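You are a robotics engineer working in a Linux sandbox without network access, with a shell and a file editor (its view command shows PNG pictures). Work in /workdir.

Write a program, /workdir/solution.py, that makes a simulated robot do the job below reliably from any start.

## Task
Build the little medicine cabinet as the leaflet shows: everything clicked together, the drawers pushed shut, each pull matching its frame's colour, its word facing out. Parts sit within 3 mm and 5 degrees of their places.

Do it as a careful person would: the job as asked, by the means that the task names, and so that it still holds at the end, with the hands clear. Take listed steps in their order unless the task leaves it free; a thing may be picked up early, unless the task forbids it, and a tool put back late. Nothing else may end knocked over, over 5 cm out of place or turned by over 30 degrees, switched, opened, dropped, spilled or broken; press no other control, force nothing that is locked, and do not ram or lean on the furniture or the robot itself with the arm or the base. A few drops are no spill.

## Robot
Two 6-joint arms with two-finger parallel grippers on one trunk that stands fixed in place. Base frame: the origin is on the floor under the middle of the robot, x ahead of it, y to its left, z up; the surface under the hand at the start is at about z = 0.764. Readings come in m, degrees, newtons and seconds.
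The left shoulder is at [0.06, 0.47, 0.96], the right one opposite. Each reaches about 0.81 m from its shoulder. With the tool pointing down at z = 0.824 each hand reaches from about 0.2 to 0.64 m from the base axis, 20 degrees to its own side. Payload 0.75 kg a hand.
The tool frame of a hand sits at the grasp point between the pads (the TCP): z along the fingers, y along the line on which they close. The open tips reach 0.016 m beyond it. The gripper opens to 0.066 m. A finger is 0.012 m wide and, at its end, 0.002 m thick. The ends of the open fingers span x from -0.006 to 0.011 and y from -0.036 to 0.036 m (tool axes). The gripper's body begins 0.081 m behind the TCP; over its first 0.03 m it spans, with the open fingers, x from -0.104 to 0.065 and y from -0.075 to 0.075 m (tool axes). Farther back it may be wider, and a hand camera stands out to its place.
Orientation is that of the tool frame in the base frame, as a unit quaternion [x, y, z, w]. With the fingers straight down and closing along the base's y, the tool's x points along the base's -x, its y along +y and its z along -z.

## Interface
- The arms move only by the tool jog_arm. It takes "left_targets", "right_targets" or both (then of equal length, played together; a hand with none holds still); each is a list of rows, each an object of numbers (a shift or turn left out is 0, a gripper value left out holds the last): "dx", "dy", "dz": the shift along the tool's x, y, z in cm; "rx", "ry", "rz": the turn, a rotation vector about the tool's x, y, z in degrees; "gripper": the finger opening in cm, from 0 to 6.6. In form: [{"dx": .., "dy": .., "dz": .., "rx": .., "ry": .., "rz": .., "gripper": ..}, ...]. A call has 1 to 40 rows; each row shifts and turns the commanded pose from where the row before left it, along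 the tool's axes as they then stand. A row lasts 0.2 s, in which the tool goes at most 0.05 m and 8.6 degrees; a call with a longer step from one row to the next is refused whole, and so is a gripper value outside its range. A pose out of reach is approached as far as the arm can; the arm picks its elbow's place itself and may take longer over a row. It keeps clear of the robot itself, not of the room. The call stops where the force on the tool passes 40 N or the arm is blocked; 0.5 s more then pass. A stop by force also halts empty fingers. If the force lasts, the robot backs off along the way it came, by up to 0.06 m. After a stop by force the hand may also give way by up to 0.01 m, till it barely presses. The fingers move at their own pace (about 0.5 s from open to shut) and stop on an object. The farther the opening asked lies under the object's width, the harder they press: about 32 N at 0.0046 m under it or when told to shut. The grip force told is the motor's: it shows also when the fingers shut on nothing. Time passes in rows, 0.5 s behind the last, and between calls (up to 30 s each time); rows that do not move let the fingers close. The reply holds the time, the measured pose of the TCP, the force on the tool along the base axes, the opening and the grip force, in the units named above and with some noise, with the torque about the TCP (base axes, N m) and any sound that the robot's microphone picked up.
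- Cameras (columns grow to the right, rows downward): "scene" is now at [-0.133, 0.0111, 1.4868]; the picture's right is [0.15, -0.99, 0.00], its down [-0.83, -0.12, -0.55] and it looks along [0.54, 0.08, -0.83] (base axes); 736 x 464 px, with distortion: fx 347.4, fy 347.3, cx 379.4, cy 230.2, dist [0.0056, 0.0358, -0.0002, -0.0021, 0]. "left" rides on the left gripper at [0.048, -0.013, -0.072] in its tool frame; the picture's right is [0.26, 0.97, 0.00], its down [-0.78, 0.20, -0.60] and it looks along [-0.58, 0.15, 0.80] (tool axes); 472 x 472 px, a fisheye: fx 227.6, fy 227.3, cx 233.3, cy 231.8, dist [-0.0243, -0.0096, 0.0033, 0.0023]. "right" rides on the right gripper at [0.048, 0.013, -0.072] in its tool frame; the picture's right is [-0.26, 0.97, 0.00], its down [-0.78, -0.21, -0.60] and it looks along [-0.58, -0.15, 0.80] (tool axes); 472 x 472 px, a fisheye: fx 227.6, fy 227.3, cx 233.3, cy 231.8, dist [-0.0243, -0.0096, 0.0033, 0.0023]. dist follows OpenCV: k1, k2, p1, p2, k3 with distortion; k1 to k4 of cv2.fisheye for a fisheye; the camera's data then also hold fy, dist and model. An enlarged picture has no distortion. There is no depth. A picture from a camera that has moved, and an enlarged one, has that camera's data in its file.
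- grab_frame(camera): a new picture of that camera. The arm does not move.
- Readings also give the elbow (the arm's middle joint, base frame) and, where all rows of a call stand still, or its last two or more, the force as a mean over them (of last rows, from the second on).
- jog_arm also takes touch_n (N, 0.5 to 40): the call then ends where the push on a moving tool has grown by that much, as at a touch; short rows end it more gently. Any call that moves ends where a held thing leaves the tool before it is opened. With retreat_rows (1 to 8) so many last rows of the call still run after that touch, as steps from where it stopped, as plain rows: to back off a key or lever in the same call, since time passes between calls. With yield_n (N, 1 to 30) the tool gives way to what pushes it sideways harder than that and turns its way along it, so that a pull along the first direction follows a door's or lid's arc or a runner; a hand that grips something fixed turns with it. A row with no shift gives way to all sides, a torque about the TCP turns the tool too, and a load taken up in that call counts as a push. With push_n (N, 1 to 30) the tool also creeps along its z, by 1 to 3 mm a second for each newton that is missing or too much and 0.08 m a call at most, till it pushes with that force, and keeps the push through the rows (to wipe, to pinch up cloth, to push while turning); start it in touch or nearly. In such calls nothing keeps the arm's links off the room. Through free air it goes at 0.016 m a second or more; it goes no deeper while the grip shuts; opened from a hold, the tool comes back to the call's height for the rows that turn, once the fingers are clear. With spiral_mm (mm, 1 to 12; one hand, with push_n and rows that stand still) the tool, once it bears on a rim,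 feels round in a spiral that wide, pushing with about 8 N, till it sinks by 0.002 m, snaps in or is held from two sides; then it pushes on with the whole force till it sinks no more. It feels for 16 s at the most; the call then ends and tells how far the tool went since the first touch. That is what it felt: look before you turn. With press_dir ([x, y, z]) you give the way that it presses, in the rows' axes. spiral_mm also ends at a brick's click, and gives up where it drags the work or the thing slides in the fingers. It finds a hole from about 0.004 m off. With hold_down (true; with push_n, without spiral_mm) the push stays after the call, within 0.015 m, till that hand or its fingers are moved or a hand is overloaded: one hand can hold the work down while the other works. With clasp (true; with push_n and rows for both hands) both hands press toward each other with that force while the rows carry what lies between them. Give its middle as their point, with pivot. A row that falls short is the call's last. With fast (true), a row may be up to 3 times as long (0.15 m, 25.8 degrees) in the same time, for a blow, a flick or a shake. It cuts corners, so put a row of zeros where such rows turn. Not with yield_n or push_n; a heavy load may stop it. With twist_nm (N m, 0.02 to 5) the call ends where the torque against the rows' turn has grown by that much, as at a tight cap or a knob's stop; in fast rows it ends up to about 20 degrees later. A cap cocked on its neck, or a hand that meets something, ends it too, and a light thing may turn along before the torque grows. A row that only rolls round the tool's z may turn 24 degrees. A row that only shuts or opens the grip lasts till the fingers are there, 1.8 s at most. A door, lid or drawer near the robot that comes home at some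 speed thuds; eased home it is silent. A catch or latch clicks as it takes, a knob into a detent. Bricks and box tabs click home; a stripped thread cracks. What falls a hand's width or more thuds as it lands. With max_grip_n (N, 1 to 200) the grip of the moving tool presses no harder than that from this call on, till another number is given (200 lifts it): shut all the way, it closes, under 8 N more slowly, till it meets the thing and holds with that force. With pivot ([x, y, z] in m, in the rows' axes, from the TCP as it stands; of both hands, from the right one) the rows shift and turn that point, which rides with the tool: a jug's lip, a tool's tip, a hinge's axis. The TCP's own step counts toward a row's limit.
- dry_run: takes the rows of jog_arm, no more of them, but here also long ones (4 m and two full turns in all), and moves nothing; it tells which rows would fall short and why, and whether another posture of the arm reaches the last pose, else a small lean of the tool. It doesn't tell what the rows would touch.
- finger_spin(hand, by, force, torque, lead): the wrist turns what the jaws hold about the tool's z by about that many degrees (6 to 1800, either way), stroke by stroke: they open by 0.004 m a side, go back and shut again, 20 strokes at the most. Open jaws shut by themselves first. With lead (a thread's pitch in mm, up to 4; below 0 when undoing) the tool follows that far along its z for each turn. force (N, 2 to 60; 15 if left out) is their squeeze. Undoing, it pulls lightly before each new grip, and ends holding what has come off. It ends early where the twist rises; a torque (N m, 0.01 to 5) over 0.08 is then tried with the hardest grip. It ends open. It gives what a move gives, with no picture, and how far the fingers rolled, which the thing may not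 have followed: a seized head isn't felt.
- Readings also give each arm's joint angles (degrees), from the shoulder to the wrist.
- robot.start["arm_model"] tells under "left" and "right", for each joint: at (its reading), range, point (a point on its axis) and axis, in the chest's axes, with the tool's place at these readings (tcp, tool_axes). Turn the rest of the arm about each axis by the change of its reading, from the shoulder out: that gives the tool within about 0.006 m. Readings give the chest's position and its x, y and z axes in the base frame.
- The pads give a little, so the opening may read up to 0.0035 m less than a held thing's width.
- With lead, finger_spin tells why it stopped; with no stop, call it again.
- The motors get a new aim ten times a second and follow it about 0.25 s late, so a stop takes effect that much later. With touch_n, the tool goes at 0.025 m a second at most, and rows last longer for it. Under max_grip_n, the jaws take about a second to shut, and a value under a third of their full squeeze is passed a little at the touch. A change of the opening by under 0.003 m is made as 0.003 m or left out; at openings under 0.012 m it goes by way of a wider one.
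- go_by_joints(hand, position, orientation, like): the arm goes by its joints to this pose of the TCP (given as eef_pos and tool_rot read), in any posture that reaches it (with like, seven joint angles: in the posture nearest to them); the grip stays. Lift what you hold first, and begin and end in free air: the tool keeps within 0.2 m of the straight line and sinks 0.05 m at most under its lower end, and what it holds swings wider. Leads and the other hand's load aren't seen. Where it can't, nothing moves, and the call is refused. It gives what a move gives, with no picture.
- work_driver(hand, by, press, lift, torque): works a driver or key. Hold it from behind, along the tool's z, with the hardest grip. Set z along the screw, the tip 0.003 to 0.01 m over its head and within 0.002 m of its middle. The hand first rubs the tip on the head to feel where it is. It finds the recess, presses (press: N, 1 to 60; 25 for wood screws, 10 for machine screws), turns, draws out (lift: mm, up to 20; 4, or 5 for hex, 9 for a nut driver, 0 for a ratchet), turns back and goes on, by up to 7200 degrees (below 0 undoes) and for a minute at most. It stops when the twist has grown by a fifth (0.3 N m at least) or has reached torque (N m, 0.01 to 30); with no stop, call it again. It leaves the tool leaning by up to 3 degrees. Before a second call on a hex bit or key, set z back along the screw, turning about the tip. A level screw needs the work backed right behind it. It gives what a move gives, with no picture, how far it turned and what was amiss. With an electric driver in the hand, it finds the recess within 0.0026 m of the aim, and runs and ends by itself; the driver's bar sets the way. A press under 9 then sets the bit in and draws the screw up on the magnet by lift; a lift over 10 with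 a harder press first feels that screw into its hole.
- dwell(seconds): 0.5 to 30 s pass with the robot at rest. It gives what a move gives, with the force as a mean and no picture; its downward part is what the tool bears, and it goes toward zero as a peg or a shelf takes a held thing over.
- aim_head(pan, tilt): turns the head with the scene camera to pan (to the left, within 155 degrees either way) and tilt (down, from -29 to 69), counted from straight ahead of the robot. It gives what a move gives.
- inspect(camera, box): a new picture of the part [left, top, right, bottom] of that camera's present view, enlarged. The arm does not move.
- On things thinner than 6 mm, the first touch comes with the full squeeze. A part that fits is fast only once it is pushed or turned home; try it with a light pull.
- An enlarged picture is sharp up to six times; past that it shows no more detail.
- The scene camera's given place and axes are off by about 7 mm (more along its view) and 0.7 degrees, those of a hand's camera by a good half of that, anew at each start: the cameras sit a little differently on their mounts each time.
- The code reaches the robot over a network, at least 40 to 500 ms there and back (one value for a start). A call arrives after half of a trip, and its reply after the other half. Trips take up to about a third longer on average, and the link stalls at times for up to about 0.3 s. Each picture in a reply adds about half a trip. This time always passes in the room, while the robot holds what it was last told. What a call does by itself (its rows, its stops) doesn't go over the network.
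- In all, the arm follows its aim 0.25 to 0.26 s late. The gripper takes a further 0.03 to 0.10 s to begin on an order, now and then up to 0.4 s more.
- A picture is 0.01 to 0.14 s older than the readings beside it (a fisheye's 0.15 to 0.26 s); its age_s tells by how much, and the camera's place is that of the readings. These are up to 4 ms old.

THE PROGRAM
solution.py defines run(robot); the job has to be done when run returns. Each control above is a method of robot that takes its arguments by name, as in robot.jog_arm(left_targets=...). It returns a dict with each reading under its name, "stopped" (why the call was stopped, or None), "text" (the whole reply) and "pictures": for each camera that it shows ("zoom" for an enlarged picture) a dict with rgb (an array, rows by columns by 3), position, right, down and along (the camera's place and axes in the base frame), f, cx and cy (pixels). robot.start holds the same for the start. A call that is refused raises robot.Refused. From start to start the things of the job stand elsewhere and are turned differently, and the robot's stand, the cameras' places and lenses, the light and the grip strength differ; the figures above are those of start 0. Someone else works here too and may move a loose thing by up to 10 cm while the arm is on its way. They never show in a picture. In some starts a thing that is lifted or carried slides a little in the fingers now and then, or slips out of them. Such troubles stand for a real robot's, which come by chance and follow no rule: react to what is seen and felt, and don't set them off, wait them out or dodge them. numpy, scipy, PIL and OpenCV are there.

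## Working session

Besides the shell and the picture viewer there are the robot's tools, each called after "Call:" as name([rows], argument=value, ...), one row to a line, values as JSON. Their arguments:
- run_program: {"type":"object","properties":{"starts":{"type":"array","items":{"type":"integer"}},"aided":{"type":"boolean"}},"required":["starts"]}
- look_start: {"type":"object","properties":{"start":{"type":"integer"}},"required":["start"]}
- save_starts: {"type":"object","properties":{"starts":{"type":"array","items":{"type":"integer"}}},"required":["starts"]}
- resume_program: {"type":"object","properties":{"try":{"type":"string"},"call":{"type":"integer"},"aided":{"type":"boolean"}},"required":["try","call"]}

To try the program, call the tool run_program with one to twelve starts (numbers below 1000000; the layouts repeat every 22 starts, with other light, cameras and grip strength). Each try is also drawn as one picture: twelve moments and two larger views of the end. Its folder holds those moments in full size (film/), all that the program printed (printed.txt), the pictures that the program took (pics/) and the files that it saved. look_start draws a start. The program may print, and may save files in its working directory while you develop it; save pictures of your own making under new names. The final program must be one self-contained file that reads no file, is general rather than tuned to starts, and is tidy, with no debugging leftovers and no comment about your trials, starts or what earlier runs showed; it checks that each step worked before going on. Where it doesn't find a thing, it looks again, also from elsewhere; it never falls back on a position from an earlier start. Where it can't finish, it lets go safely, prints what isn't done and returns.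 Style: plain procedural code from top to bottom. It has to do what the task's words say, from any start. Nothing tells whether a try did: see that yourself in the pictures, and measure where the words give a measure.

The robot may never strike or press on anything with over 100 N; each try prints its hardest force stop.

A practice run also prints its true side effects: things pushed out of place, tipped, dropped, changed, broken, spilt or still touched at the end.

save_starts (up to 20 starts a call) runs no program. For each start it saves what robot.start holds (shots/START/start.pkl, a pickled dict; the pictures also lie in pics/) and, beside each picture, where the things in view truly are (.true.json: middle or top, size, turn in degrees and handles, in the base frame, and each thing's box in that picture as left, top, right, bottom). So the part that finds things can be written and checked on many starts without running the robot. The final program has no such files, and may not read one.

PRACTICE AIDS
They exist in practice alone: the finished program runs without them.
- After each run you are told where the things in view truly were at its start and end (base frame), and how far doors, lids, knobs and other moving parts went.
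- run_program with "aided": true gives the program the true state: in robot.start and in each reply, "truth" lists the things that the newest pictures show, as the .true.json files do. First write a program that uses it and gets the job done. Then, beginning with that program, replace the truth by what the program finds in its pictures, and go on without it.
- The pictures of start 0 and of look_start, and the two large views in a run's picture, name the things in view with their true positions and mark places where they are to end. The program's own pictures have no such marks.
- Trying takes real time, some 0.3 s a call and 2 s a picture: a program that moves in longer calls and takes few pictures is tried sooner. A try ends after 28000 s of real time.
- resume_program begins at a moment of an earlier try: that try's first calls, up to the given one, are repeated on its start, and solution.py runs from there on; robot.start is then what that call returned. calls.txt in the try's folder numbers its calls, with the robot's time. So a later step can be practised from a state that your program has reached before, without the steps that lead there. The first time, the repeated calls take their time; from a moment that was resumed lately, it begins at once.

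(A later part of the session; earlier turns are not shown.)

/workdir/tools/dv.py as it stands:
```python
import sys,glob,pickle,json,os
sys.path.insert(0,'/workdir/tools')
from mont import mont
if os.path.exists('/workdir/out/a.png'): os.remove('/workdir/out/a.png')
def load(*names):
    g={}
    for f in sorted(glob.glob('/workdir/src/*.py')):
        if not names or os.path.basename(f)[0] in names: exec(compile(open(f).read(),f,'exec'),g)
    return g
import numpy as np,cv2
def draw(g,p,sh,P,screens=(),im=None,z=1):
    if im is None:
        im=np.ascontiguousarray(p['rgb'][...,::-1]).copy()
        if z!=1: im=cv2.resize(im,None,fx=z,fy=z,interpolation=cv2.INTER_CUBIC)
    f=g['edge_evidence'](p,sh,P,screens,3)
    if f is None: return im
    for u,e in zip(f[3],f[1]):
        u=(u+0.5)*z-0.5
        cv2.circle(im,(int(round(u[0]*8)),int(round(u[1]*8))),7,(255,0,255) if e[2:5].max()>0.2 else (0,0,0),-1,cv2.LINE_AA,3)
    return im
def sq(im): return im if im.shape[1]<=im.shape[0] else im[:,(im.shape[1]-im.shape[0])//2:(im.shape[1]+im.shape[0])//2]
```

```bash
cd /workdir && cat src/k_job.py src/f_look.py; sed -n 161,210p src/g_find.py
```

```text
# ---------------------------------------------------------------- the leaflet's steps

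STACK = {"green frame": 50, "yellow frame": 100, "top": 100, "handle": 102.5}
PULL_SEAT = shift(-14, 0, 3.5)
# Where the fingertips press on a part, and from how far above they come.
PRESSED_AT = {"frame": ((0, 0, -46.5), 60), "top": ((0, 0, 2.5), 30), "handle": ((0, 0, 41.4), 20), "pull": ((0, 0, 21.2), 20)}


def loose(name):
    if state.parts[name].place is None:
        raise Stuck(f"the {name} is not found")
    return state.parts[name]


def way_to_press(part):
    """A pull is pressed a little towards the cabinet, which keeps its drawer shut."""
    return unit(0.2 * (part.kind == "pull") * cabinet().place[:3, 0] - Z)


def press_from_above(part):
    """Presses with the fingertips on a part that stands on its seat, till it snaps in."""
    spot, back = PRESSED_AT[part.kind]
    hand, target = fingertip_pose(apply(part.place, spot), -Z, back)
    if hand is None:
        raise Stuck(f"no hand reaches the {part.name} to press on it")
    hover(hand, target, (back + 15) * Z, 0)
    cabinet_stays()
    small = part.kind in ("handle", "pull")
    if small:
        place, share, _ = look(hand, part.shape, part.place, (4, 2), known_things(part) + hand_and_load(hand), None, (10, 2), 12)
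        target = pose((place - part.place)[:3, 3] * (share > 0.6)) @ target
    follow(hand, straight_path(hand, state.joints[hand], above(hand, target, 7), 8))
    if small:
        line_up(hand, target, shift(z=16), 1)
    lower(hand, (tool(hand) - target)[2, 3] + 3)
    note("touched", (tool(hand) - target)[:3, 3], state.force[hand])
    press(hand, way_to_press(part))
    glide(hand, 12 * Z, 1.5, free=False)
    glide(hand, back * Z)


def is_at(part, seat):
    """Whether a part that is not yet fast stands at a seat of the cabinet, whichever way round."""
    if part.place is None or is_held(part):
        return False
    miss = apply(part.place, part.middle) - apply(cabinet().place @ seat, part.middle)
    return norm(miss) < (16 if part.kind == "pull" else 5)


def click_on(part, seats, base):
    """Brings a part onto one of its seats on the cabinet and presses till it is heard to click. Returns that seat."""
    seat = min(seats, key=lambda seat: norm(gap_between(cabinet().place @ seat, part.place)[3:]))
    seated = is_at(part, seat) and norm(gap_between(cabinet().place @ seat, part.place)[3:]) < 6
    if not seated or (part.pushes >= 2 and not state.snapped):
        goals = [SimpleNamespace(seat=seat, place=cabinet().place @ seat, way_out=35 * Z, cost=0) for seat in seats]
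        hand, goal = fetch(part, goals)
        seat, part.pushes = goal.seat, 0
        drop_in(hand, seat, base)
        if part.kind in ("handle", "pull"):
            press(hand, way_to_press(part))
        let_go(hand)
        if part.kind == "pull" and not state.snapped:
            check_cabinet()
            part.place, part.unread = cabinet().place @ seat, True
            raise Stuck(f"the {part.name} did not click in and may be the wrong way round")
    while not state.snapped and part.pushes < 2:
        check_cabinet()
        part.place = shift(z=1.5) @ cabinet().place @ seat
        press_from_above(part)
        part.pushes += 1
    note("truth", part.kind, "blue drawer frame")
    if not state.snapped:
        raise Stuck(f"the {part.name} did not click in")
    state.snapped = False
    del state.parts[part.name]
    return seat


def stack_on(name):
    """Clicks a frame, the top or the handle onto the cabinet."""
    part = loose(name)
    seats = [shift(z=STACK[name]) @ spin(yaw * Z) for yaw in (0, 180) if yaw == 0 or part.kind != "frame"]
    seat = click_on(part, seats, (cabinet().shape, UPRIGHT, []))
    state.body.append((part.shape, seat))
    cabinet().shape = join(state.body)
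    cabinet().grasps = [SimpleNamespace(**{**vars(grasp), "pose": seat @ grasp.pose}) for grasp in part.grasps]


def drawer_goals(level):
    """Where the hand may let a drawer go. One that is left far out tips, unless the board is close below it."""
    place = cabinet().place
    return [SimpleNamespace(place=place @ slot(level, short), way_out=(short - 126) * place[:3, 0], cost=short / 30, short=short)
            for short in (34, 44, 54, 66, 80) if short < 60 or level == 0]


def put_in_drawer(level):
    """Puts a drawer into a frame, rather one from the crowded right. One that has its pull goes into that pull's frame."""
    drawers = [part for part in state.parts.values() if part.kind == "drawer" and part.place is not None]
    drawers = [part for part in drawers if part.level == level] or [part for part in drawers if part.level is None]
    if not drawers:
        raise Stuck("no drawer is found")
    part = min(drawers, key=lambda part: min(plan(part, drawer_goals(level))[0], 99) + part.place[1, 3] / 30)
    hand, goal = fetch(part, drawer_goals(level))
    part.out = slide_in(hand, level, goal.short)
    state.drawers[level] = state.parts.pop(part.name)
    cabinet().shape = join(state.body + drawers_in_cabinet())
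    let_go(hand)


def push_shut(level):
    """Pushes a drawer in by its front or its pull, as far as the hand can."""
    drawer, inward = state.drawers[level], cabinet().place[:3, 0]
    out, spot = drawer.out, (-3.3, 0, 26) if drawer.level is None else (-22, 0, 17)
    for left in (0, 0.3 * out, 0.6 * out):
        drawer.out = left
        cabinet().shape = join(state.body + drawers_in_cabinet())
        hand, target = fingertip_pose(apply(cabinet().place @ slot(level, left), spot), inward, out - left + 12)
        if hand is not None:
            break
    drawer.out = out
    cabinet().shape = join(state.body + drawers_in_cabinet())
    if hand is None:
        raise Stuck(f"no hand reaches the {drawer.name} to push it shut")
    start = pose((left - out - 12) * inward) @ target
    hover(hand, start, 30 * Z - 5 * inward, 0)
    cabinet_stays()
    move_through(hand, [start], 6)
    move_through(hand, [pose(-4 * inward) @ target], 4, free=False)
    move_through(hand, [pose(2 * inward) @ target], 0.7, free=False)
    note("pushed", (tool(hand) - target)[:3, 3], state.force[hand])
    drawer.out, drawer.pushes = left, drawer.pushes + 1
    glide(hand, -6 * inward, 0.5, free=False)
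    glide(hand, -15 * inward + 20 * Z)


def fit_pull(level):
    """Clicks the pull of a frame's colour onto the ledge of its drawer."""
    part, drawer = loose(COLOURS[level] + " pull"), state.drawers[level]
    seat = slot(level, drawer.out)
    click_on(part, [seat @ PULL_SEAT], (drawer.shape, seat, state.body + drawers_in_cabinet(level)))
    drawer.shape, drawer.level = join([(drawer.shape, UPRIGHT), (part.shape, PULL_SEAT)]), level
    cabinet().shape = join(state.body + drawers_in_cabinet())


def needs_push(level, at_the_end):
    """Whether a drawer stands out too far for the work to go on, or to count as shut."""
    drawer, pull = state.drawers[level], state.parts.get(COLOURS[level] + " pull")
    if pull is not None:
        return drawer.out > 3 and not is_at(pull, slot(level, drawer.out) @ PULL_SEAT)
    return drawer.out > (min(1.2 + 0.3 * drawer.pushes, 2.6) if at_the_end else 8)


def steps_left():
    """What is still to do, in the leaflet's order: the words for each step, its function and what that takes.

    Work on one drawer shakes the others, so all are pushed right home at the end, the upper ones first.
    """
    steps = [(f"click the {name} on", stack_on, name) for name in STACK if name in state.parts]
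    for level, colour in enumerate(COLOURS):
        if level not in state.drawers:
            steps.append((f"put a drawer into the {colour} frame", put_in_drawer, level))
        if colour + " pull" in state.parts:
            steps.append((f"click the {colour} pull on", fit_pull, level))
    return [(f"push the drawer in the {COLOURS[level]} frame shut", push_shut, level)
            for level in sorted(state.drawers, reverse=True) if needs_push(level, not steps)] + steps


# ---------------------------------------------------------------- keeping the work in order

def within_reach(place):
    """Whether the hands can do all steps on a cabinet that stands here."""
    return 432 < place[0, 3] < 525 and 20 < place[1, 3] < 310 and abs(heading(place)) < 12


def make_room(step):
    """Sets down what a hand still holds, brings the cabinet within reach, or clears the board before it.

    Returns whether something had to be moved.
    """
    whole = cabinet()
    others = [part for part in state.parts.values() if part is not whole and part.place is not None]
    for part in others:
        if is_held(part):
            put_at(part, free_spots(part, known_things(part) + [(ELBOW_ROOM, whole.place)]))
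            return True
    if is_held(whole) or (step is not push_shut and not within_reach(whole.place)):
        put_at(whole, [spot for spot in free_spots(whole, known_things(whole))
                       if all(within_reach(shift(k, k) @ spot) for k in (-12, 12))])
        return True
    for part in others:
        if step is not stack_on and room_for(part.shape, part.place, [(ELBOW_ROOM, whole.place)]) < 0:
            put_at(part, free_spots(part, known_things(part) + [(ELBOW_ROOM, whole.place)]))
            return True
    return False


def clear_hands():
    """Takes both hands out of the way, with what they still hold."""
    for hand in sorted(SHOULDER, key=lambda hand: state.held[hand] is not None):
        if state.held[hand] is not None and not grips(hand):
            let_go(hand)
        park(hand)


def leave_off():
    """Puts down what the hands still hold, takes them away and tells what is not done."""
    for part in list(state.held.values()):
        if part is not None:
            with suppress(Exception):
                put_at(part, free_spots(part, known_things(part)))
    for hand, part in list(state.held.items()):
        if part is not None:
            with suppress(Exception):
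                glide(hand, (BOARD + 2 - lowest(part.shape, part.place)) * Z, 4)
            with suppress(Exception):
                let_go(hand)
    with suppress(Exception):
        clear_hands()
    print("Not done:", "; ".join([words for words, _, _ in steps_left()] or ["the last check of the cabinet"]))


def run(robot):
    begin(robot)
    troubles = []
    for _ in range(70):
        if troubles.count(len(state.parts)) >= 8:
            break
        try:
            if not state.ready:
                prepare()
            clear_hands()
            refresh()
            note("save", "refreshed")
            if not steps_left():
                print("The cabinet is built and its drawers are shut.")
                return
            words, step, what = steps_left()[0]
            note("step", words)
            if not make_room(step):
                step(what)
        except Exception as trouble:
            print(f"Starting the step again: {trouble}")
            note("trouble", trouble)
            troubles.append(len(state.parts))
    leave_off()

# ---------------------------------------------------------------- looking

def photograph(camera, points=None):
    """A picture, enlarged round these points (in the camera's frame) where that helps."""
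    if points is not None:
        lens = state.lens[camera]
        size = np.array(lens["rgb"].shape[1::-1])
        pixels = np.clip(project(lens, points), 0, size - 1)
        half = max((np.ptp(pixels, axis=0) / size).max() / 2, 0.075) * size
        if half[0] < 0.37 * size[0] or camera == "scene":
            half = np.minimum(half, size / 2)
            centre = np.clip((pixels.min(0) + pixels.max(0)) / 2, half, size - half)
            box = [int(v) for v in np.r_[centre - half, centre + half]]
            return take_readings(state.robot.inspect(camera=camera, box=box))["pictures"]["zoom"]
    return take_readings(state.robot.grab_frame(camera=camera))["pictures"][camera]


def eye(camera):
    """True pose of a camera."""
    return state.head if camera == "scene" else tool(camera) @ state.mount[camera]


def look(camera, shape, guess, spread, screens=(), picture=None, trust=None, astray=0):
    """Pose of a shape as a camera sees it, the share of its edges that were found, and the error's covariance.

    astray: how far the shape may be from the guess, if that is more than its edges can be followed.
    """
    if picture is None:
        picture = photograph(camera, around(shape, inv(eye(camera)) @ guess, 4 + max(spread[0], astray)))
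    to_camera = inv(eye(camera))
    screens = [(other, to_camera @ place) for other, place in screens if in_front(to_camera, other, place, shape, guess)]
    starts = [to_camera @ guess]
    if astray:
        starts.append(centre_by_colour(picture, shape, starts[0], 1.5 * astray)[0])
    fits = [fit_shape(picture, shape, start, spread, screens, trust) for start in starts]
    place, share, covariance = max(fits, key=lambda fit: fit[1])
    note("look", camera, picture, shape, place, share, gap_between(starts[0], place), screens)
    return eye(camera) @ place, share, covariance


def in_front(to_camera, screen, screen_place, shape, place):
    """Whether one shape may hide some of another."""
    balls = []
    for corners in (around(screen, to_camera @ screen_place, 0), around(shape, to_camera @ place, 0)):
        centre = corners.mean(0)
        balls.append((centre, np.arcsin(min(1, norm(corners[0] - centre) / norm(centre)))))
    (a, half_a), (b, half_b) = balls
    return np.arccos(np.clip(unit(a) @ unit(b), -1, 1)) < half_a + half_b


def find_mount(hand):
    """Finds where the camera sits on the hand from the open fingers in its picture."""
    fingers = finger_shape(state.gap[hand])
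    guess = inv(state.told_mount[hand])
    picture = photograph(hand, apply(guess, block((-10, 14), (-50, 50), (0, 20))))
    fits = [fit_shape(picture, fingers, guess @ shift(z=z), (5, 0.2)) for z in (0, -6, 6)]
    place, share, _ = max(fits, key=lambda fit: fit[1])
    note("mount", hand, picture, fingers, place, share, gap_between(guess, place))
    if share > 0.8:
        state.mount[hand] = inv(place)
    return share > 0.8


def hand_and_load(hand):
    fingers = [(finger_shape(round(state.gap[hand])), tool(hand))]
    return fingers + [(load.shape, load.place) for load in state.held.values() if load is not None]


def hands():
    return [(hand_shape(round(state.gap[hand])), tool(hand)) for hand in SHOULDER]


def is_held(part):
    return any(part is load for load in state.held.values())


def take_bearings(hand):
    """Finds the pose of a hand's camera from the known things in its picture, and learns the arm's errors from it."""
    to_camera = inv(eye(hand))
    things = [(shape, place) for shape, place in known_things(state.held[hand] or state.held[other_hand(hand)])
              for centre in [apply(to_camera @ place, middle_of(shape))] if unit(centre)[2] > 0.55 and centre[2] < 380]
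    if sum(np.ptp(around(shape, UPRIGHT, 0), axis=0).max() for shape, _ in things) < 100:
        return False
    scenery, new = join(things), len(state.sightings[hand]) < 3
    place, share, covariance = look(hand, scenery, UPRIGHT, (8, 3) if new else (4, 1.5), hand_and_load(hand),
                                    photograph(hand), (20, 6), astray=25 * new)
    if share < 0.5:
        return False
    middle = pose(middle_of(scenery))
    weight = np.linalg.cholesky(inv(4 * covariance + np.diag(np.repeat((1.2, 0.3), 3) ** 2))).T
    state.sightings[hand].append((state.joints[hand], to_camera @ place @ middle, middle, weight))
    learn_errors(hand)
    return True


def learn_errors(hand):
    """Fits the joints' zero errors to all that the hand's camera has seen, most closely to what it saw last."""
    sightings = state.sightings[hand][-12:]

    def misfit(errors):
        gaps = [weight @ gap_between(true_tool(hand, q, errors) @ state.mount[hand] @ seen, place)
                for q, seen, place, weight in sightings]
        gaps[-1] *= 2.5
        return np.r_[np.ravel(gaps), errors / (1.5, 1.5, 1.5, 2.5, 2.5, 2.5, 8, 8, 3)]

    before = tool(hand)
    state.errors[hand] = least_squares(misfit, state.errors[hand], loss="soft_l1", f_scale=3).x
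    note("errors", hand, state.errors[hand], "shift", gap_between(before, tool(hand)))
def lowest(shape, place):
    return apply(place, np.concatenate(shape["corners"]))[:, 2].min()


def lies_flat(part):
    return np.abs(part.place[2, :3]).max() > np.cos(np.radians(3)) and lowest(part.shape, part.place) < BOARD + 9


def marks_misfit(picture, place):
    """How ill a picture agrees with the holes, seam and word of a pull that has this pose in the camera's frame."""
    across = np.arange(-18, 18.1, 0.6)
    spots = np.array(block(np.arange(-6, 6.1, 0.4), across, (0, 21.2)) + block((-8, 8), across, np.arange(2.2, 19.1, 0.4)))
    x, y, z = spots.T
    faces = np.c_[np.sign(x) * (np.abs(x) == 8), 0 * y, (z == 21.2) - 1.0 * (z == 0)]
    facing = (faces * unit(inv(place)[:3, 3] - spots)).sum(1)
    dark = -np.log(colour_maps(picture)["smooth"].sum(2) + 30)
    left, shade, right = (sample(dark, project(picture, apply(place, spots + step * Y))) for step in (0.7, 0, -0.7))
    for face in np.unique(faces, axis=0):
        on_face = (faces == face).all(1)
        shade[on_face] -= np.median(shade[on_face])
    holes = (z == 0) & (np.abs(x) < 3) & (np.abs(np.abs(y) - 11) < 3)
    seam = np.exp(-((z - 9.7) / 0.6) ** 2)
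    word = (x == -8) & (np.abs(z - 12.3) < 3) & (np.abs(y) < 17)
    misfit = (np.clip(shade, -0.15, 0.6) - 0.5 * holes - 0.25 * seam) ** 2
    misfit += 4 * (np.minimum(np.abs(left - right), 0.3) - 0.15 * word) ** 2
    weight = np.where(facing > 0.2, facing, 0)
    return weight @ misfit / max(weight.sum(), 1)


def flip_shown(picture, place):
    """Of the half turns that leave a pull's outline as it is, the one that its marks show, and whether that is sure."""
    middle = shift(z=10.6)
    flips = [middle @ spin(180 * axis) @ inv(middle) for axis in (0 * X, X, Y, Z)]
    misfits = [marks_misfit(picture, place @ flip) for flip in flips]
    note("faces", np.round(1000 * np.array(misfits), 1))
    best, second = np.argsort(misfits)[:2]
    return flips[best], misfits[second] - misfits[best] > 0.003


def read_pull(camera, part):
    """Looks which way round a pull lies."""
    to_camera = inv(eye(camera))
    if unit(apply(to_camera @ part.place, part.middle))[2] > 0.75:
        picture = photograph(camera, around(part.shape, to_camera @ part.place, 22))
        place, share, _ = look(camera, part.shape, part.place, (3, 2), (), picture, (10, 3), 15)
        if share > 0.65:
            flip, sure = flip_shown(picture, to_camera @ place)
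            part.place, part.unread = part.place @ flip, not sure
```

```bash
cd /workdir && sed -n 1149,1200p runs/043_start75/log.txt | cut -c1-170; cat tools/show.py; cat tools/res.py; cat tools/st.py
```

```text
== set down call 503 t=0
  . plan green pull 1 3.5 1.15 6 [('left', [370, -65, 801], [-66, 50, 65, 25, 44, -52]), ('left', [386, 218, 858], [-45, 13, 116, 24, 39, -68])]
  . travel right 29 0.0 False
  . travel left 26 0.0 False
  ~left green #484 0.74 [-7.4 -1.4  0.2 -3.5 -3.  -0.6]
  . faces [118.1 151.9 153.1 125. ]
  . at [-0.91  1.57 -4.26] [-0.27  0.27  0.04]
  . at [0.61 0.37 3.37] [-0.35  0.05 -0.05]
  . at [-0.45 -0.23  0.88] [ 0.31 -0.13  0.28]
  . gap 40.8
  . at [-0.99  0.8  -4.28] [-0.34  0.39 -0.  ]
  ~left green #485 0.40 [ 2.1  0.2 -4.7  0.1  0.1 -0.3]
  ~left green #486 0.85 [  8.7  -0.1 -13.3   1.4   0.2   0.6]
  . grip [  2.87   1.12 -16.17   1.8   -0.18   0.13]
  . travel left 21 0.0 False
  ~left blue/green/red/white/yellow #487 0.61 [10.7 -2.2 -3.8 -0.4 -0.9 -0.7]
  . errors left [-0.49 -0.25  0.06 -0.71  0.42  1.28 11.79  1.38 -1.43] shift [ 0.37  0.31  0.3  -0.24  0.16 -0.1 ]
  ~left green #488 0.84 [-0.2  0.2 -0.9 -0.8  0.1  0.1]
  ~left green #489 0.84 [-0.2  0.1 -0.9 -1.2  0.1 -0.3]
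  . watch right 2.02 [350 -11 866] [ 57  38  69   2  66 -26]
  . travel right 23 0.0 False
  ~right blue/green/red/white/yellow #490 0.81 [-0.3 -9.9  2.9 -1.1 -0.1 -0.8]
  . errors right [-0.41  0.25 -0.59  1.01 -0.86  3.15  0.18 -0.78  1.34] shift [-0.23 -0.19  0.45 -0.11 -0.13 -0.1 ]
  ~scene blue/green/red/white/yellow #491 0.91 [ 1.4  0.3  0.3  0.1  0.2 -0.4]
  ~left green #492 0.81 [-3.   0.6  3.4  0.2 -0.7  0.4]
  ~left green #493 0.83 [-3.6  0.8  4.5  1.4 -2.7  1.1]
  ~right white #494 0.77 [-1.3 -0.4  0.4 -0.3  0.1  0.2]
  ~right green #495 0.49 [ 2.7 -0.7  0.3 -4.2 11.3 -4.3]
  ~scene white #496 0.88 [ 0.5 -0.7 -0.7  0.3 -0.1  0.3]
  ~scene green #497 0.90 [1.1 3.  1.7 2.2 1.7 0.2]
  . sight scene [-2.83  4.91 33.89  1.72  1.07  1.1 ] [5.07 1.23 5.94 2.91 4.26 2.53]
  ~left white #498 0.64 [-0.8 -1.9 -0.9  0.1  0.3  0.4]
  ~left green #499 0.82 [-0.6  0.1  0.8  0.3 -0.8  0.2]
  . sight left [-3.91  3.99 33.76 -0.22 -1.73  0.69] [1.85 0.81 2.32 1.98 2.02 1.83]
  ~right white #500 0.81 [ 0.3  1.1 -0.4  0.1  0.   0.1]
  ~right green #501 0.45 [ 2.4  4.5 -2.   4.   7.   4.8]
  ~scene white #502 0.88 [-0.7 -0.2  0.9  0.3 -0.   0.2]
  ~scene green #503 0.83 [ 0.2  0.6  0.6  1.8  1.9 -0.3]
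  ~left white #504 0.66 [-0.   0.  -0.   0.2  0.2  0.1]
  ~left green #505 0.82 [-0.6  0.1  0.8  0.3 -0.8  0.2]
  . sight left [-4.02  4.14 33.72 -0.43 -1.95  0.58] [1.85 0.82 2.34 1.99 2.03 1.83]
  . relative [-3.75  4.37 34.24 -0.27 -0.69  1.05] ['scene', 'left']
  ~left green #506 0.72 [-0.9  0.1  0.8  0.5 -0.5 -0.1]
  ~left green #507 0.73 [-1.1  0.2  1.5  1.4 -1.8  0.2]
  ~left green #508 0.70 [-9.9 -0.6 -1.4 -0.7 24.4 -3.4]
  ~right white #509 0.71 [ 4.7 -0.1  1.1  0.4 -0.4 -1.3]
  ~right green #510 0.41 [ 0.5 -5.6 -6.6 -2.2  1.4 -1.4]
  ~scene white #511 0.85 [ 2.9  0.6  2.   0.5  0.6 -0.6]
  ~scene green #512 0.73 [-2.3 -0.6 -2.3  0.7 -1.8  0.1]
  . sight scene [-1.74 -2.47 11.93  0.51 -2.74  0.15] [5.02 1.4  6.86 3.01 2.88 2.59]
  ~left white #513 0.69 [ 3.9  1.6  1.2  0.   0.  -0.6]
  ~left green #514 0.72 [-0.2  0.   0.3  0.3 -0.5  0. ]
import sys;sys.path.insert(0,'tools')
from dv import *
g=load()
run=glob.glob(f"runs/{sys.argv[1]}*")[0];from res import log;L=log(run)
ims=[]
for a in sys.argv[4:]:
    raw=a.endswith('r');i=int(a.rstrip('r'));r=L[i]
    im=np.ascontiguousarray(r['p']['rgb'][...,::-1]) if raw or r.get('shape') is None else draw(g,r['p'],r['shape'],r['place'],r['screens'])
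    im=im.copy()
    if len(sys.argv)>6: im=np.ascontiguousarray(sq(im))
    cv2.putText(im,f"#{i} {r['tag']}",(3,14),0,0.55,(0,255,255),1);ims.append(im)
mont(ims,'out/a.png',int(sys.argv[2]),float(sys.argv[3]))
"python3 tools/res.py RUN_startN call -> writes blob.py for resume; no args: none"
import sys,glob,pickle,zlib,base64,os
def saves(run):
    run='/workdir/runs/'+run
    if os.path.exists(run+'/saves.pkl'): return pickle.load(open(run+'/saves.pkl','rb'))
    S={};f=open(run+'/saves.stream','rb')
    while True:
        try: n,b=pickle.load(f);S[n]=b
        except Exception: return S
class Log:
    def __init__(s,run):
        run=run if '/' in run else '/workdir/runs/'+run
        s.f=open(run+'/log.stream','rb')
        if os.path.exists(run+'/log.idx'): s.idx=pickle.load(open(run+'/log.idx','rb'))
        else:
            s.idx=[]
            while True:
                k=s.f.tell()
                try: pickle.load(s.f);s.idx.append(k)
                except Exception: break
    def __len__(s): return len(s.idx)
    def at(s,k): s.f.seek(k);return pickle.load(s.f)
    def __getitem__(s,i):
        r=s.at(s.idx[i]);r['key']=r['p'] if isinstance(r['p'],int) else s.idx[i]
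        if isinstance(r['p'],int): r['p']=s.at(r['p'])['p']
        r['shape']['edges']=r['shape']['edges'].astype(float);return r
def log(run):
    run=run if '/' in run else '/workdir/runs/'+run
    return pickle.load(open(run+'/log.pkl','rb')) if os.path.exists(run+'/log.pkl') else Log(run)
if __name__=='__main__':
    if len(sys.argv)<2: open('blob.py','w').write('BLOB=None\n')
    else:
        n=int(sys.argv[2]);open('blob.py','w').write('BLOB=(%r,%d)\n'%(base64.b64encode(zlib.compress(saves(sys.argv[1])[n])).decode(),n));print(sys.argv[1],n)
import sys,pickle,time;sys.path.insert(0,'/workdir')
import numpy as np
import solution as S
from solution import *
from res import saves,log
class Fake:
    n=0
    class Refused(Exception): pass
def load(run,call=None):
    sv=saves(run)
    call=max(sv) if call is None else call
    name,d=pickle.loads(sv[call]);vars(state).update(d);state.robot=Fake();state.reply={'text':''}
    for p in state.lens.values(): p['rgb']=np.zeros(p['rgb'],np.uint8)
    return sorted(sv)
```

```bash
cd /workdir && python3 tools/show.py 043_start75 4 0.8 484 484r 485 486 486r 493 508 497 649 649r 641 642 && sed -n 83,90p src/b_shapes.py
```

```text
    return make_shape("red", pieces, 2)


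def pull_shape(colour):
    """Origin: between the holes. The word is on the front."""
    return make_shape(colour, [(block((-8, 8), (-21, 21), (0, 21.2)), 0.9)], 1.2)
```

View /workdir/out/a.png

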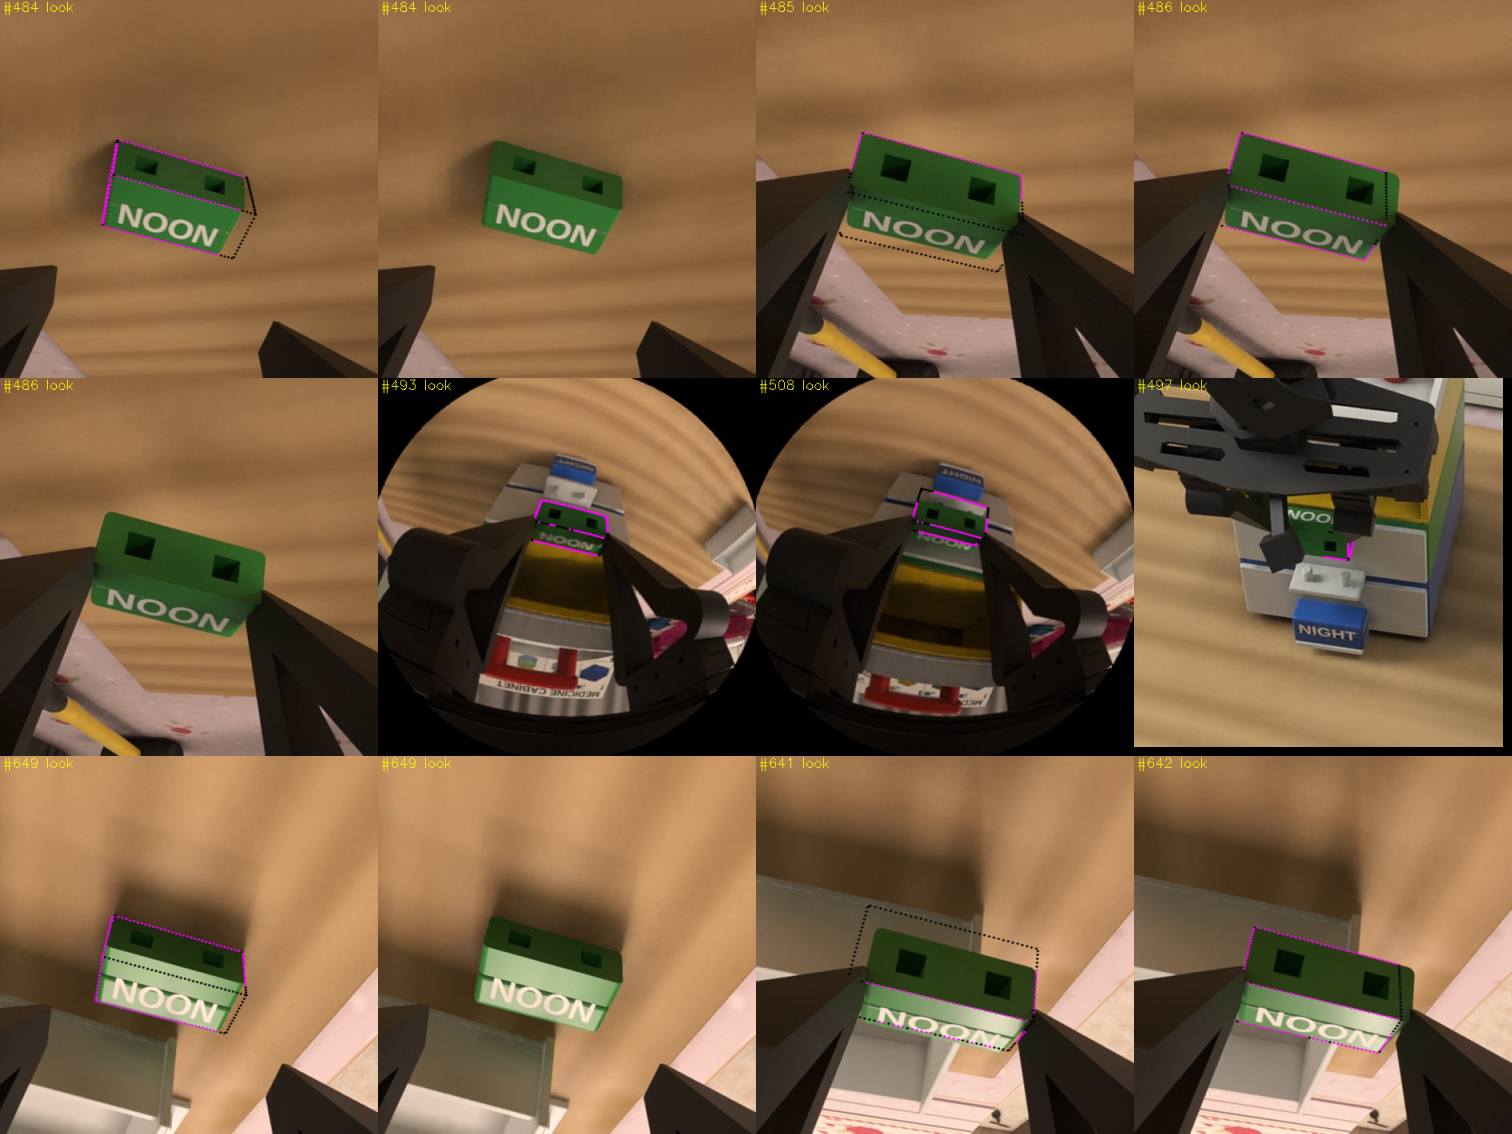

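```bash
cd /workdir && sed -n 1115,1150p runs/043_start75/log.txt | cut -c1-330; sed -n 67,160p src/g_find.py; sed -n 235,347p src/g_find.py
```

```text
  . step click the green pull on
  . plan green pull 3 7 2.64 151 [('right', [422, -124, 793], [44, 41, 80, 0, 59, -98]), ('right', [459, -94, 794], [43, 50, 61, 0, 68, 70]), ('right', [449, -88, 792], [60, 53, 71, -53, 69, 113]), ('right', [360, -63, 790], [39, 53, 66, 38, 81, 51]), ('left', [350, -57, 797], [-65, 49, 64, 15, 50, -45]), ('left', [386, 218, 858
  . travel right 32 0.0 False
  ~right blue/green/red/white/yellow #474 0.60 [-2.   7.   2.1  0.3  0.3 -0.2]
  . errors right [-0.54  0.11 -0.38  0.86 -0.85  3.18 -1.03  0.65  1.58] shift [-0.62  1.2  -0.15 -0.01  0.05 -0.01]
  ~right green #475 0.96 [-0.3 -0.6 -0.4 -0.3  1.1  0.2]
  . faces [ 8.3 23.9 42.2 27.6]
  . at [ 1.06 -0.65  1.44] [ 0.01 -0.11  0.03]
  . at [0.27 0.1  0.3 ] [0.09 0.12 0.17]
  . gap 41.4
  . at [-0.87 -0.45 -2.55] [-0.46  0.02  0.03]
  ~right green #476 0.90 [-0.1 -0.1  0.3 -0.   1.8  0.1]
  . grip [ 0.39  0.05 -0.19  0.14 -1.91  0.15]
  . travel right 31 0.0 False
  ~right green #477 0.99 [-2.8 -0.1 -0.2 -0.2  0.4  0.2]
  . at [ 0.26  0.82 -2.71] [0.03 0.14 0.03]
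  ~right green #478 0.95 [-1.5  0.5  0.4 -0.1  1.7  0.2]
== set down call 487 t=0
  . plan green pull 2 3.5 2.37 178 [('right', [450, -88, 791], [60, 53, 70, -52, 68, 111]), ('right', [360, -63, 790], [39, 54, 66, 38, 81, 51]), ('left', [350, -57, 797], [-65, 49, 64, 15, 50, -45]), ('left', [386, 218, 858], [-45, 13, 116, 24, 39, -68])]
  . travel right 10 0.0 False
  ~right green #479 0.98 [ 0.3 -1.3 -1.8 -0.6 -2.9  0.3]
  . faces [ 6.8 35.6 45.4 17.2]
  . at [0.59 1.09 1.65] [-0.11  0.37  0.3 ]
  . at [0.34 1.01 2.56] [-0.24 -0.14  0.32]
  . at [-0.28 -0.18  0.25] [0.06 0.   0.03]
  . gap 41.4
  . at [-0.78 -0.35 -2.79] [ 0.28  0.09 -0.47]
  ~right green #480 1.02 [ 0.7 -0.  -1.5 -0.4 -0.9  0. ]
  . grip [ 1.04 -0.1  -0.95 -0.26  0.88 -0.31]
  . travel right 18 0.0 False
  ~right green #481 0.82 [-0.   0.2 -0.  -0.1  0.1  0. ]
  ~right green #482 0.90 [-4.6 -3.6 -8.1  0.1  5.1 -0.1]
  . at [-0.08 -0.51 -2.28] [ 0.15 -0.17  0.05]
  ~right green #483 0.73 [25.2  3.2  5.3  1.6 -8.1 -0.1]
== set down call 503 t=0
  . plan green pull 1 3.5 1.15 6 [('left', [370, -65, 801], [-66, 50, 65, 25, 44, -52]), ('left', [386, 218, 858], [-45, 13, 116, 24, 39, -68])]
def resting_trust(place, across, upright):
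    """How far a thing that rests on the board may be from a guess, along and about each of its own axes."""
    vertical = np.abs(place[2, :3]) > 0.7
    return np.r_[np.where(vertical, upright[0], across[0]), np.where(vertical, across[1], upright[1])]


def guesses_at(camera, picture, part, pixel):
    """The poses in which the part's outline best covers a patch of its colour."""
    to_camera, middle = inv(eye(camera)), part.middle
    size = norm(np.ptp(around(part.shape, UPRIGHT, 0), axis=0))
    guesses = []
    for rest in RESTS[part.kind]:
        row = []
        for yaw in range(0, 180 if part.kind in ("top", "pull") else 360, 10):
            place = shift(z=BOARD) @ spin(yaw * Z) @ rest
            height = apply(place, middle)[2]
            place[:3, 3] += on_plane(camera, picture, pixel, height)[0] - apply(place, middle)
            seen, score = centre_by_colour(picture, part.shape, to_camera @ place, 0.3 * size)
            place[:3, 3] += on_plane(camera, picture, project(picture, apply(seen, middle)), height)[0] - apply(place, middle)
            row.append((score, place))
        scores = np.array([score for score, _ in row])
        guesses += [guess for k, guess in enumerate(row) if guess[0] >= scores.take(range(k - 3, k + 4), mode="wrap").max()]
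    return [place for _, place in sorted(guesses, key=lambda guess: -guess[0])[:5]]


def unexplained(camera, picture, colour):
    """Where a picture has a colour that none of the known parts accounts for."""
    patches = colour_maps(picture)[colour]
    for shape, place in known_things():
        for name, mask in silhouettes(picture, shape, inv(eye(camera)) @ place).items():
            if colour in (name, "white"):
                patches = patches * (1 - cv2.dilate(mask, np.ones((5, 5), np.uint8)))
    return patches


def search(parts, camera="scene"):
    """Looks for parts on all of the board that a camera sees. Those that are not found get no place."""
    for part in parts:
        part.place = None
    if camera == "scene":
        wide = photograph(camera, apply(inv(state.head), WORK_AREA))
        state.board = find_board(wide)
    else:
        wide = photograph(camera, np.array(block((-80, 80), (-80, 80), [100])))
    height, width = wide["rgb"].shape[:2]
    points = on_plane(camera, wide, np.argwhere(np.ones((height, width)))[:, ::-1], BOARD + 12).reshape(height, width, 3)
    near, per_mm = inside_board(points), wide["f"] / norm(points[height // 2, width // 2] - eye(camera)[:3, 3])
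    for kinds, radius, margin in ((("frame",), 35, 20), (("drawer", "top"), 35, 0), (("handle",), 8, 60), (("pull",), 6, 60)):
        for colour in sorted({part.shape["colours"][0] for part in parts if part.kind in kinds}):
            wanted = [part for part in parts if part.kind in kinds and part.shape["colours"][0] == colour]
            untried = np.float32(near > -margin)
            for _ in range(len(wanted) + 4):
                blurred = cv2.GaussianBlur(unexplained(camera, wide, colour) * untried, (0, 0), radius * per_mm)
                _, strength, _, pixel = cv2.minMaxLoc(blurred)
                missing = {part.kind: part for part in wanted[::-1] if part.place is None}
                if not missing or strength < 0.2:
                    break
                if not identify(camera, wide, pixel, missing.values()):
                    cv2.circle(untried, pixel, int(1.5 * radius * per_mm + 5), 0, -1)


def known_things(but=None):
    return [(part.shape, part.place) for part in state.parts.values() if part.place is not None and part is not but]


def identify(camera, wide, pixel, parts):
    """Takes a close look at a patch of colour and gives the part that fits it its place."""
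    guesses = [(part, guess) for part in parts for guess in guesses_at(camera, wide, part, pixel)]
    part, guess = guesses[0]
    picture = photograph(camera, around(part.shape, inv(eye(camera)) @ guess, 22))
    screens = known_things() + ([] if camera == "scene" else hand_and_load(camera))
    fits = []
    for part, guess in guesses:
        trust = resting_trust(guess, (20, 20), state.head_doubt if camera == "scene" else (4, 1.5))
        spread = resting_trust(guess, (5, 10) if part.kind in ("handle", "pull") else (12, 6), (3, 0.7))
        fits.append((*look(camera, part.shape, guess, spread, screens, picture, trust)[:2], part))
    place, share, part = max(fits, key=lambda fit: fit[1])
    if share < 0.75 and state.ready:
        askew = [(*look(camera, part.shape, guess, spread, screens, picture, (25, 25))[:2], part)
                 for part, guess in guesses for spread in ((10, 8), (12, 14))]
        place, share, part = max(fits + [fit for fit in askew if fit[1] > share + 0.1], key=lambda fit: fit[1])
        ray, sunk = apply(place, part.middle) - eye(camera)[:3, 3], BOARD - lowest(part.shape, place)
        place = pose(ray * max(sunk - 2, 0) / ray[2]) @ place
    colour = part.shape["colours"][0]
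    outline = silhouettes(wide, part.shape, inv(eye(camera)) @ place)[colour]
    filled = (unexplained(camera, wide, colour) * outline).sum() / (outline.sum() + 1)
    note("filled", part.name, share, filled)
    if share < (0.6 if camera == "scene" else 0.75) or filled < 0.35:
        return False
    part.place, part.unread = place, part.kind == "pull"
    part.picture = {key: value for key, value in picture.items() if key != "maps"}
    return True


def look_for(part, shape, screens):
    """Looks with the head's camera whether a part is near its place."""
    upright = (0.7, 0.4) if part is cabinet() else (3, 3)
    spread, trust = resting_trust(part.place, (5, 4), upright), resting_trust(part.place, (20, 20), upright)
    place, share, _ = look("scene", shape, part.place, spread, screens + hands(), None, trust, astray=25)
    if share > 0.68:
        part.place = place
    return share > 0.68


def look_on_cabinet(part):
    """Looks whether a frame or the top, last known to be over the cabinet, has come down on it."""
    whole = cabinet()
    if part.kind not in ("frame", "top") or whole.place is None or norm((part.place - whole.place)[:2, 3]) > 100:
        return False
    rim = around(join(state.body), whole.place, 0)[:, 2].max()
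    guess = shift(z=rim - lowest(part.shape, part.place)) @ part.place
    screens = known_things(part) + hands()
    picture = photograph("scene", around(part.shape, inv(state.head) @ guess, 45))
    fits = [look("scene", part.shape, guess @ spin(yaw * Z), (8, 8), screens, picture, (25, 25), 30) for yaw in (0, -20, 20)]
    place, share, _ = max(fits, key=lambda fit: fit[1])
    if share > 0.68:
        part.place = place
    return share > 0.68


def check_cabinet():
    """Measures where the cabinet stands. Returns whether it is still near its place."""
    whole = cabinet()
    found = look_for(whole, join(state.body), known_things(whole) + placed(drawers_in_cabinet(), whole.place))
    whole.place = shift(*whole.place[:2, 3], BOARD) @ spin(heading(whole.place) * Z) @ RESTS["frame"][0]
    return found


def check_drawers():
    """Measures how far the cabinet's drawers are out. One that is found lying elsewhere becomes a loose part again."""
    whole = cabinet()
    picture = photograph("scene", apply(inv(state.head), around(whole.shape, whole.place, 25)))
    others = known_things(whole) + hands()
    body = look("scene", join(state.body), whole.place, (2, 2, 2, 0.1, 0.1, 0.5),
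                others + placed(drawers_in_cabinet(), whole.place), picture, (5, 5, 5, 0.03, 0.03, 2))[0]
    for level, drawer in sorted(state.drawers.items(), reverse=True):
        screens = others + placed(state.body + drawers_in_cabinet(level), body)
        best = 0.5, None
        for out in (drawer.out, *range(0, 110, 12)):
            sag = 0.2 + max(out - 25, 0) / 8
            leeway = np.array([5, 1, sag, 0.2, sag, 0.6])
            place, share, _ = look("scene", drawer.shape, body @ slot(level, out), leeway, screens, picture, leeway)
            best = max(best, (share, -gap_between(body @ slot(level), place)[0]), key=lambda fit: fit[0])
            if share > 0.7:
                break
        note("drawer", level, *best)
        if best[1] is not None:
            drawer.out = max(best[1], 0)
        elif not any(other.out > 10 for other in state.drawers.values() if other is not drawer):
            drawer.place = None
            find([drawer])
            if drawer.place is not None:
                state.parts[drawer.name] = state.drawers.pop(level)
    note("truth", "small drawer", "blue drawer frame")
    whole.shape = join(state.body + drawers_in_cabinet())


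def find(parts):
    """Finds those of the parts that have no place and reads the pulls: with the head's camera, else with a hand's."""
    middle, parts = state.board.mean(0), [part for part in parts if not is_held(part)]
    views = [("scene", None)] + [(hand, middle + way * Y) for way in (-280, -90, 100, 290) for hand in SHOULDER]
    for camera, point in views + views[:1]:
        lost = [part for part in parts if part.place is None]
        if not lost and not any(part.unread for part in parts):
            break
        if camera == "scene":
            clear_hands()
        elif not overlook(camera, point):
            continue
        note("lost", camera, [part.name for part in lost])
        if lost:
            search(lost, camera)
        for part in parts:
            if part.place is not None and part.unread:
                read_pull(camera, part)
    clear_hands()


def refresh():
    """Checks with the head's camera that the parts are where they were, and looks for those that are not."""
    whole = cabinet()
    wide = photograph("scene", apply(inv(state.head), WORK_AREA))
    for part in state.parts.values():
        if part.place is not None and part is not whole and not is_held(part):
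            share = share_shown(wide, part.shape, part.place, known_things(part))
            if share is not None and share < 0.7:
                if not look_on_cabinet(part) and not look_for(part, part.shape, known_things(part)):
                    part.place = None
    if not is_held(whole):
        if whole.place is None or not check_cabinet():
            whole.place = None
            find([whole])
            if whole.place is None or not check_cabinet():
                raise Stuck("the blue frame is not found")
        if state.drawers:
            check_drawers()
    find(state.parts.values())


def share_shown(picture, shape, place, screens):
    """The share of a shape's edges that a picture of the head's camera shows in place, or None if the shape is hidden."""
    to_camera = inv(state.head)
    found = edge_evidence(picture, shape, to_camera @ place, placed(screens, to_camera), 3)
    if found is None or found[2].sum() < 30:
        return None
    note("there", shape["colours"][0], (found[1].max(1) > 0.2).sum() / found[2].sum())
    return (found[1].max(1) > 0.2).sum() / found[2].sum()
```

```bash
cd /workdir && python3 tools/show.py 043_start75 4 0.8 475 476 477 478 479 480 481 482 483 483r; cat tools/pulltest.py; grep -h "faces" runs/043_start*/log.txt | awk '{gsub(/[\[\]]/,"");print $3}' | sort -n | tr '\n' ' '
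```

```text
import sys,pickle;sys.path.insert(0,'/workdir')
import numpy as np,collections
import solution as S
from solution import *
D=pickle.load(open('/workdir/out/pulls.pkl','rb'))
middle=pose((0,0,10.6));flips=[middle@spin(180*a)@inv(middle) for a in (0*X,X,Y,Z)]
G=collections.defaultdict(list)
for d in D:
    T=tpose(d['truth']);W=d['eye']@d['place']
    ang=[norm(turn_vector(inv(T)@W@f)) for f in flips];k=int(np.argmin(ang))
    if ang[k]>15: G['odd'].append((ang[k],d['run'],d['i']));continue
    P=d['place']@flips[k];m=np.array([marks_misfit(d['p'],P@f) for f in flips])*1000
    d['p'].pop('maps',0);e=unit(inv(P)[:3,3]-(0,0,10.6))
    G[(d['cam']=='scene','lying' if d['truth']['tilt']>45 else 'upright','word' if e[0]<-0.2 else 'back' if e[0]>0.2 else 'neither',d['colour'])].append((m[1:].min()-m[0],m[1:].argmin()+1,d['run'][5:],d['i'],e.round(2)))
for k,v in sorted(G.items(),key=str):
    if k=='odd': print(k,len(v));continue
    g=np.array([a[0] for a in v]);print(k,len(v),np.percentile(g,[0,10,50,100]).round(1),'wrong',(g<0).sum(),'sure wrong',(g<-4).sum(),[a[1:] for a in v if a[0]<-1][:3])
0.9 1.1 1.4 1.5 1.5 1.9 2. 2.1 2.1 2.2 2.2 2.4 3.2 3.4 3.4 3.5 3.6 3.6 4. 4.3 4.6 4.8 4.8 4.8 5.1 5.1 5.4 5.6 5.6 6. 6.2 6.2 6.8 6.8 6.9 6.9 7. 7.2 7.3 7.4 7.5 7.5 7.7 7.7 7.7 7.9 8.1 8.3 8.5 8.6 9.2 9.2 9.4 9.5 9.6 9.6 10. 10.1 10.3 10.3 10.4 10.5 10.8 11. 11.1 11.2 11.3 11.7 11.7 12.1 12.2 12.8 13.2 13.6 15. 15.4 15.8 17.9 18.8 19.6 19.8 20.4 20.4 21. 21.3 21.8 21.8 22. 22. 23. 23.1 23.5 23.8 24.1 25. 25. 25.1 25.3 26.3 26.3 26.7 26.8 27.1 27.7 28. 28.6 28.6 30. 30. 31.5 35.7 36.7 37. 38.4 38.7 38.9 39.1 39.5 39.7 39.8 39.8 40.1 40.5 40.8 41.1 41.2 41.8 42.3 42.8 42.9 42.9 43.6 101.9 102.7 102.7 103.1 118.1 119.8 122.6 123.4 
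```

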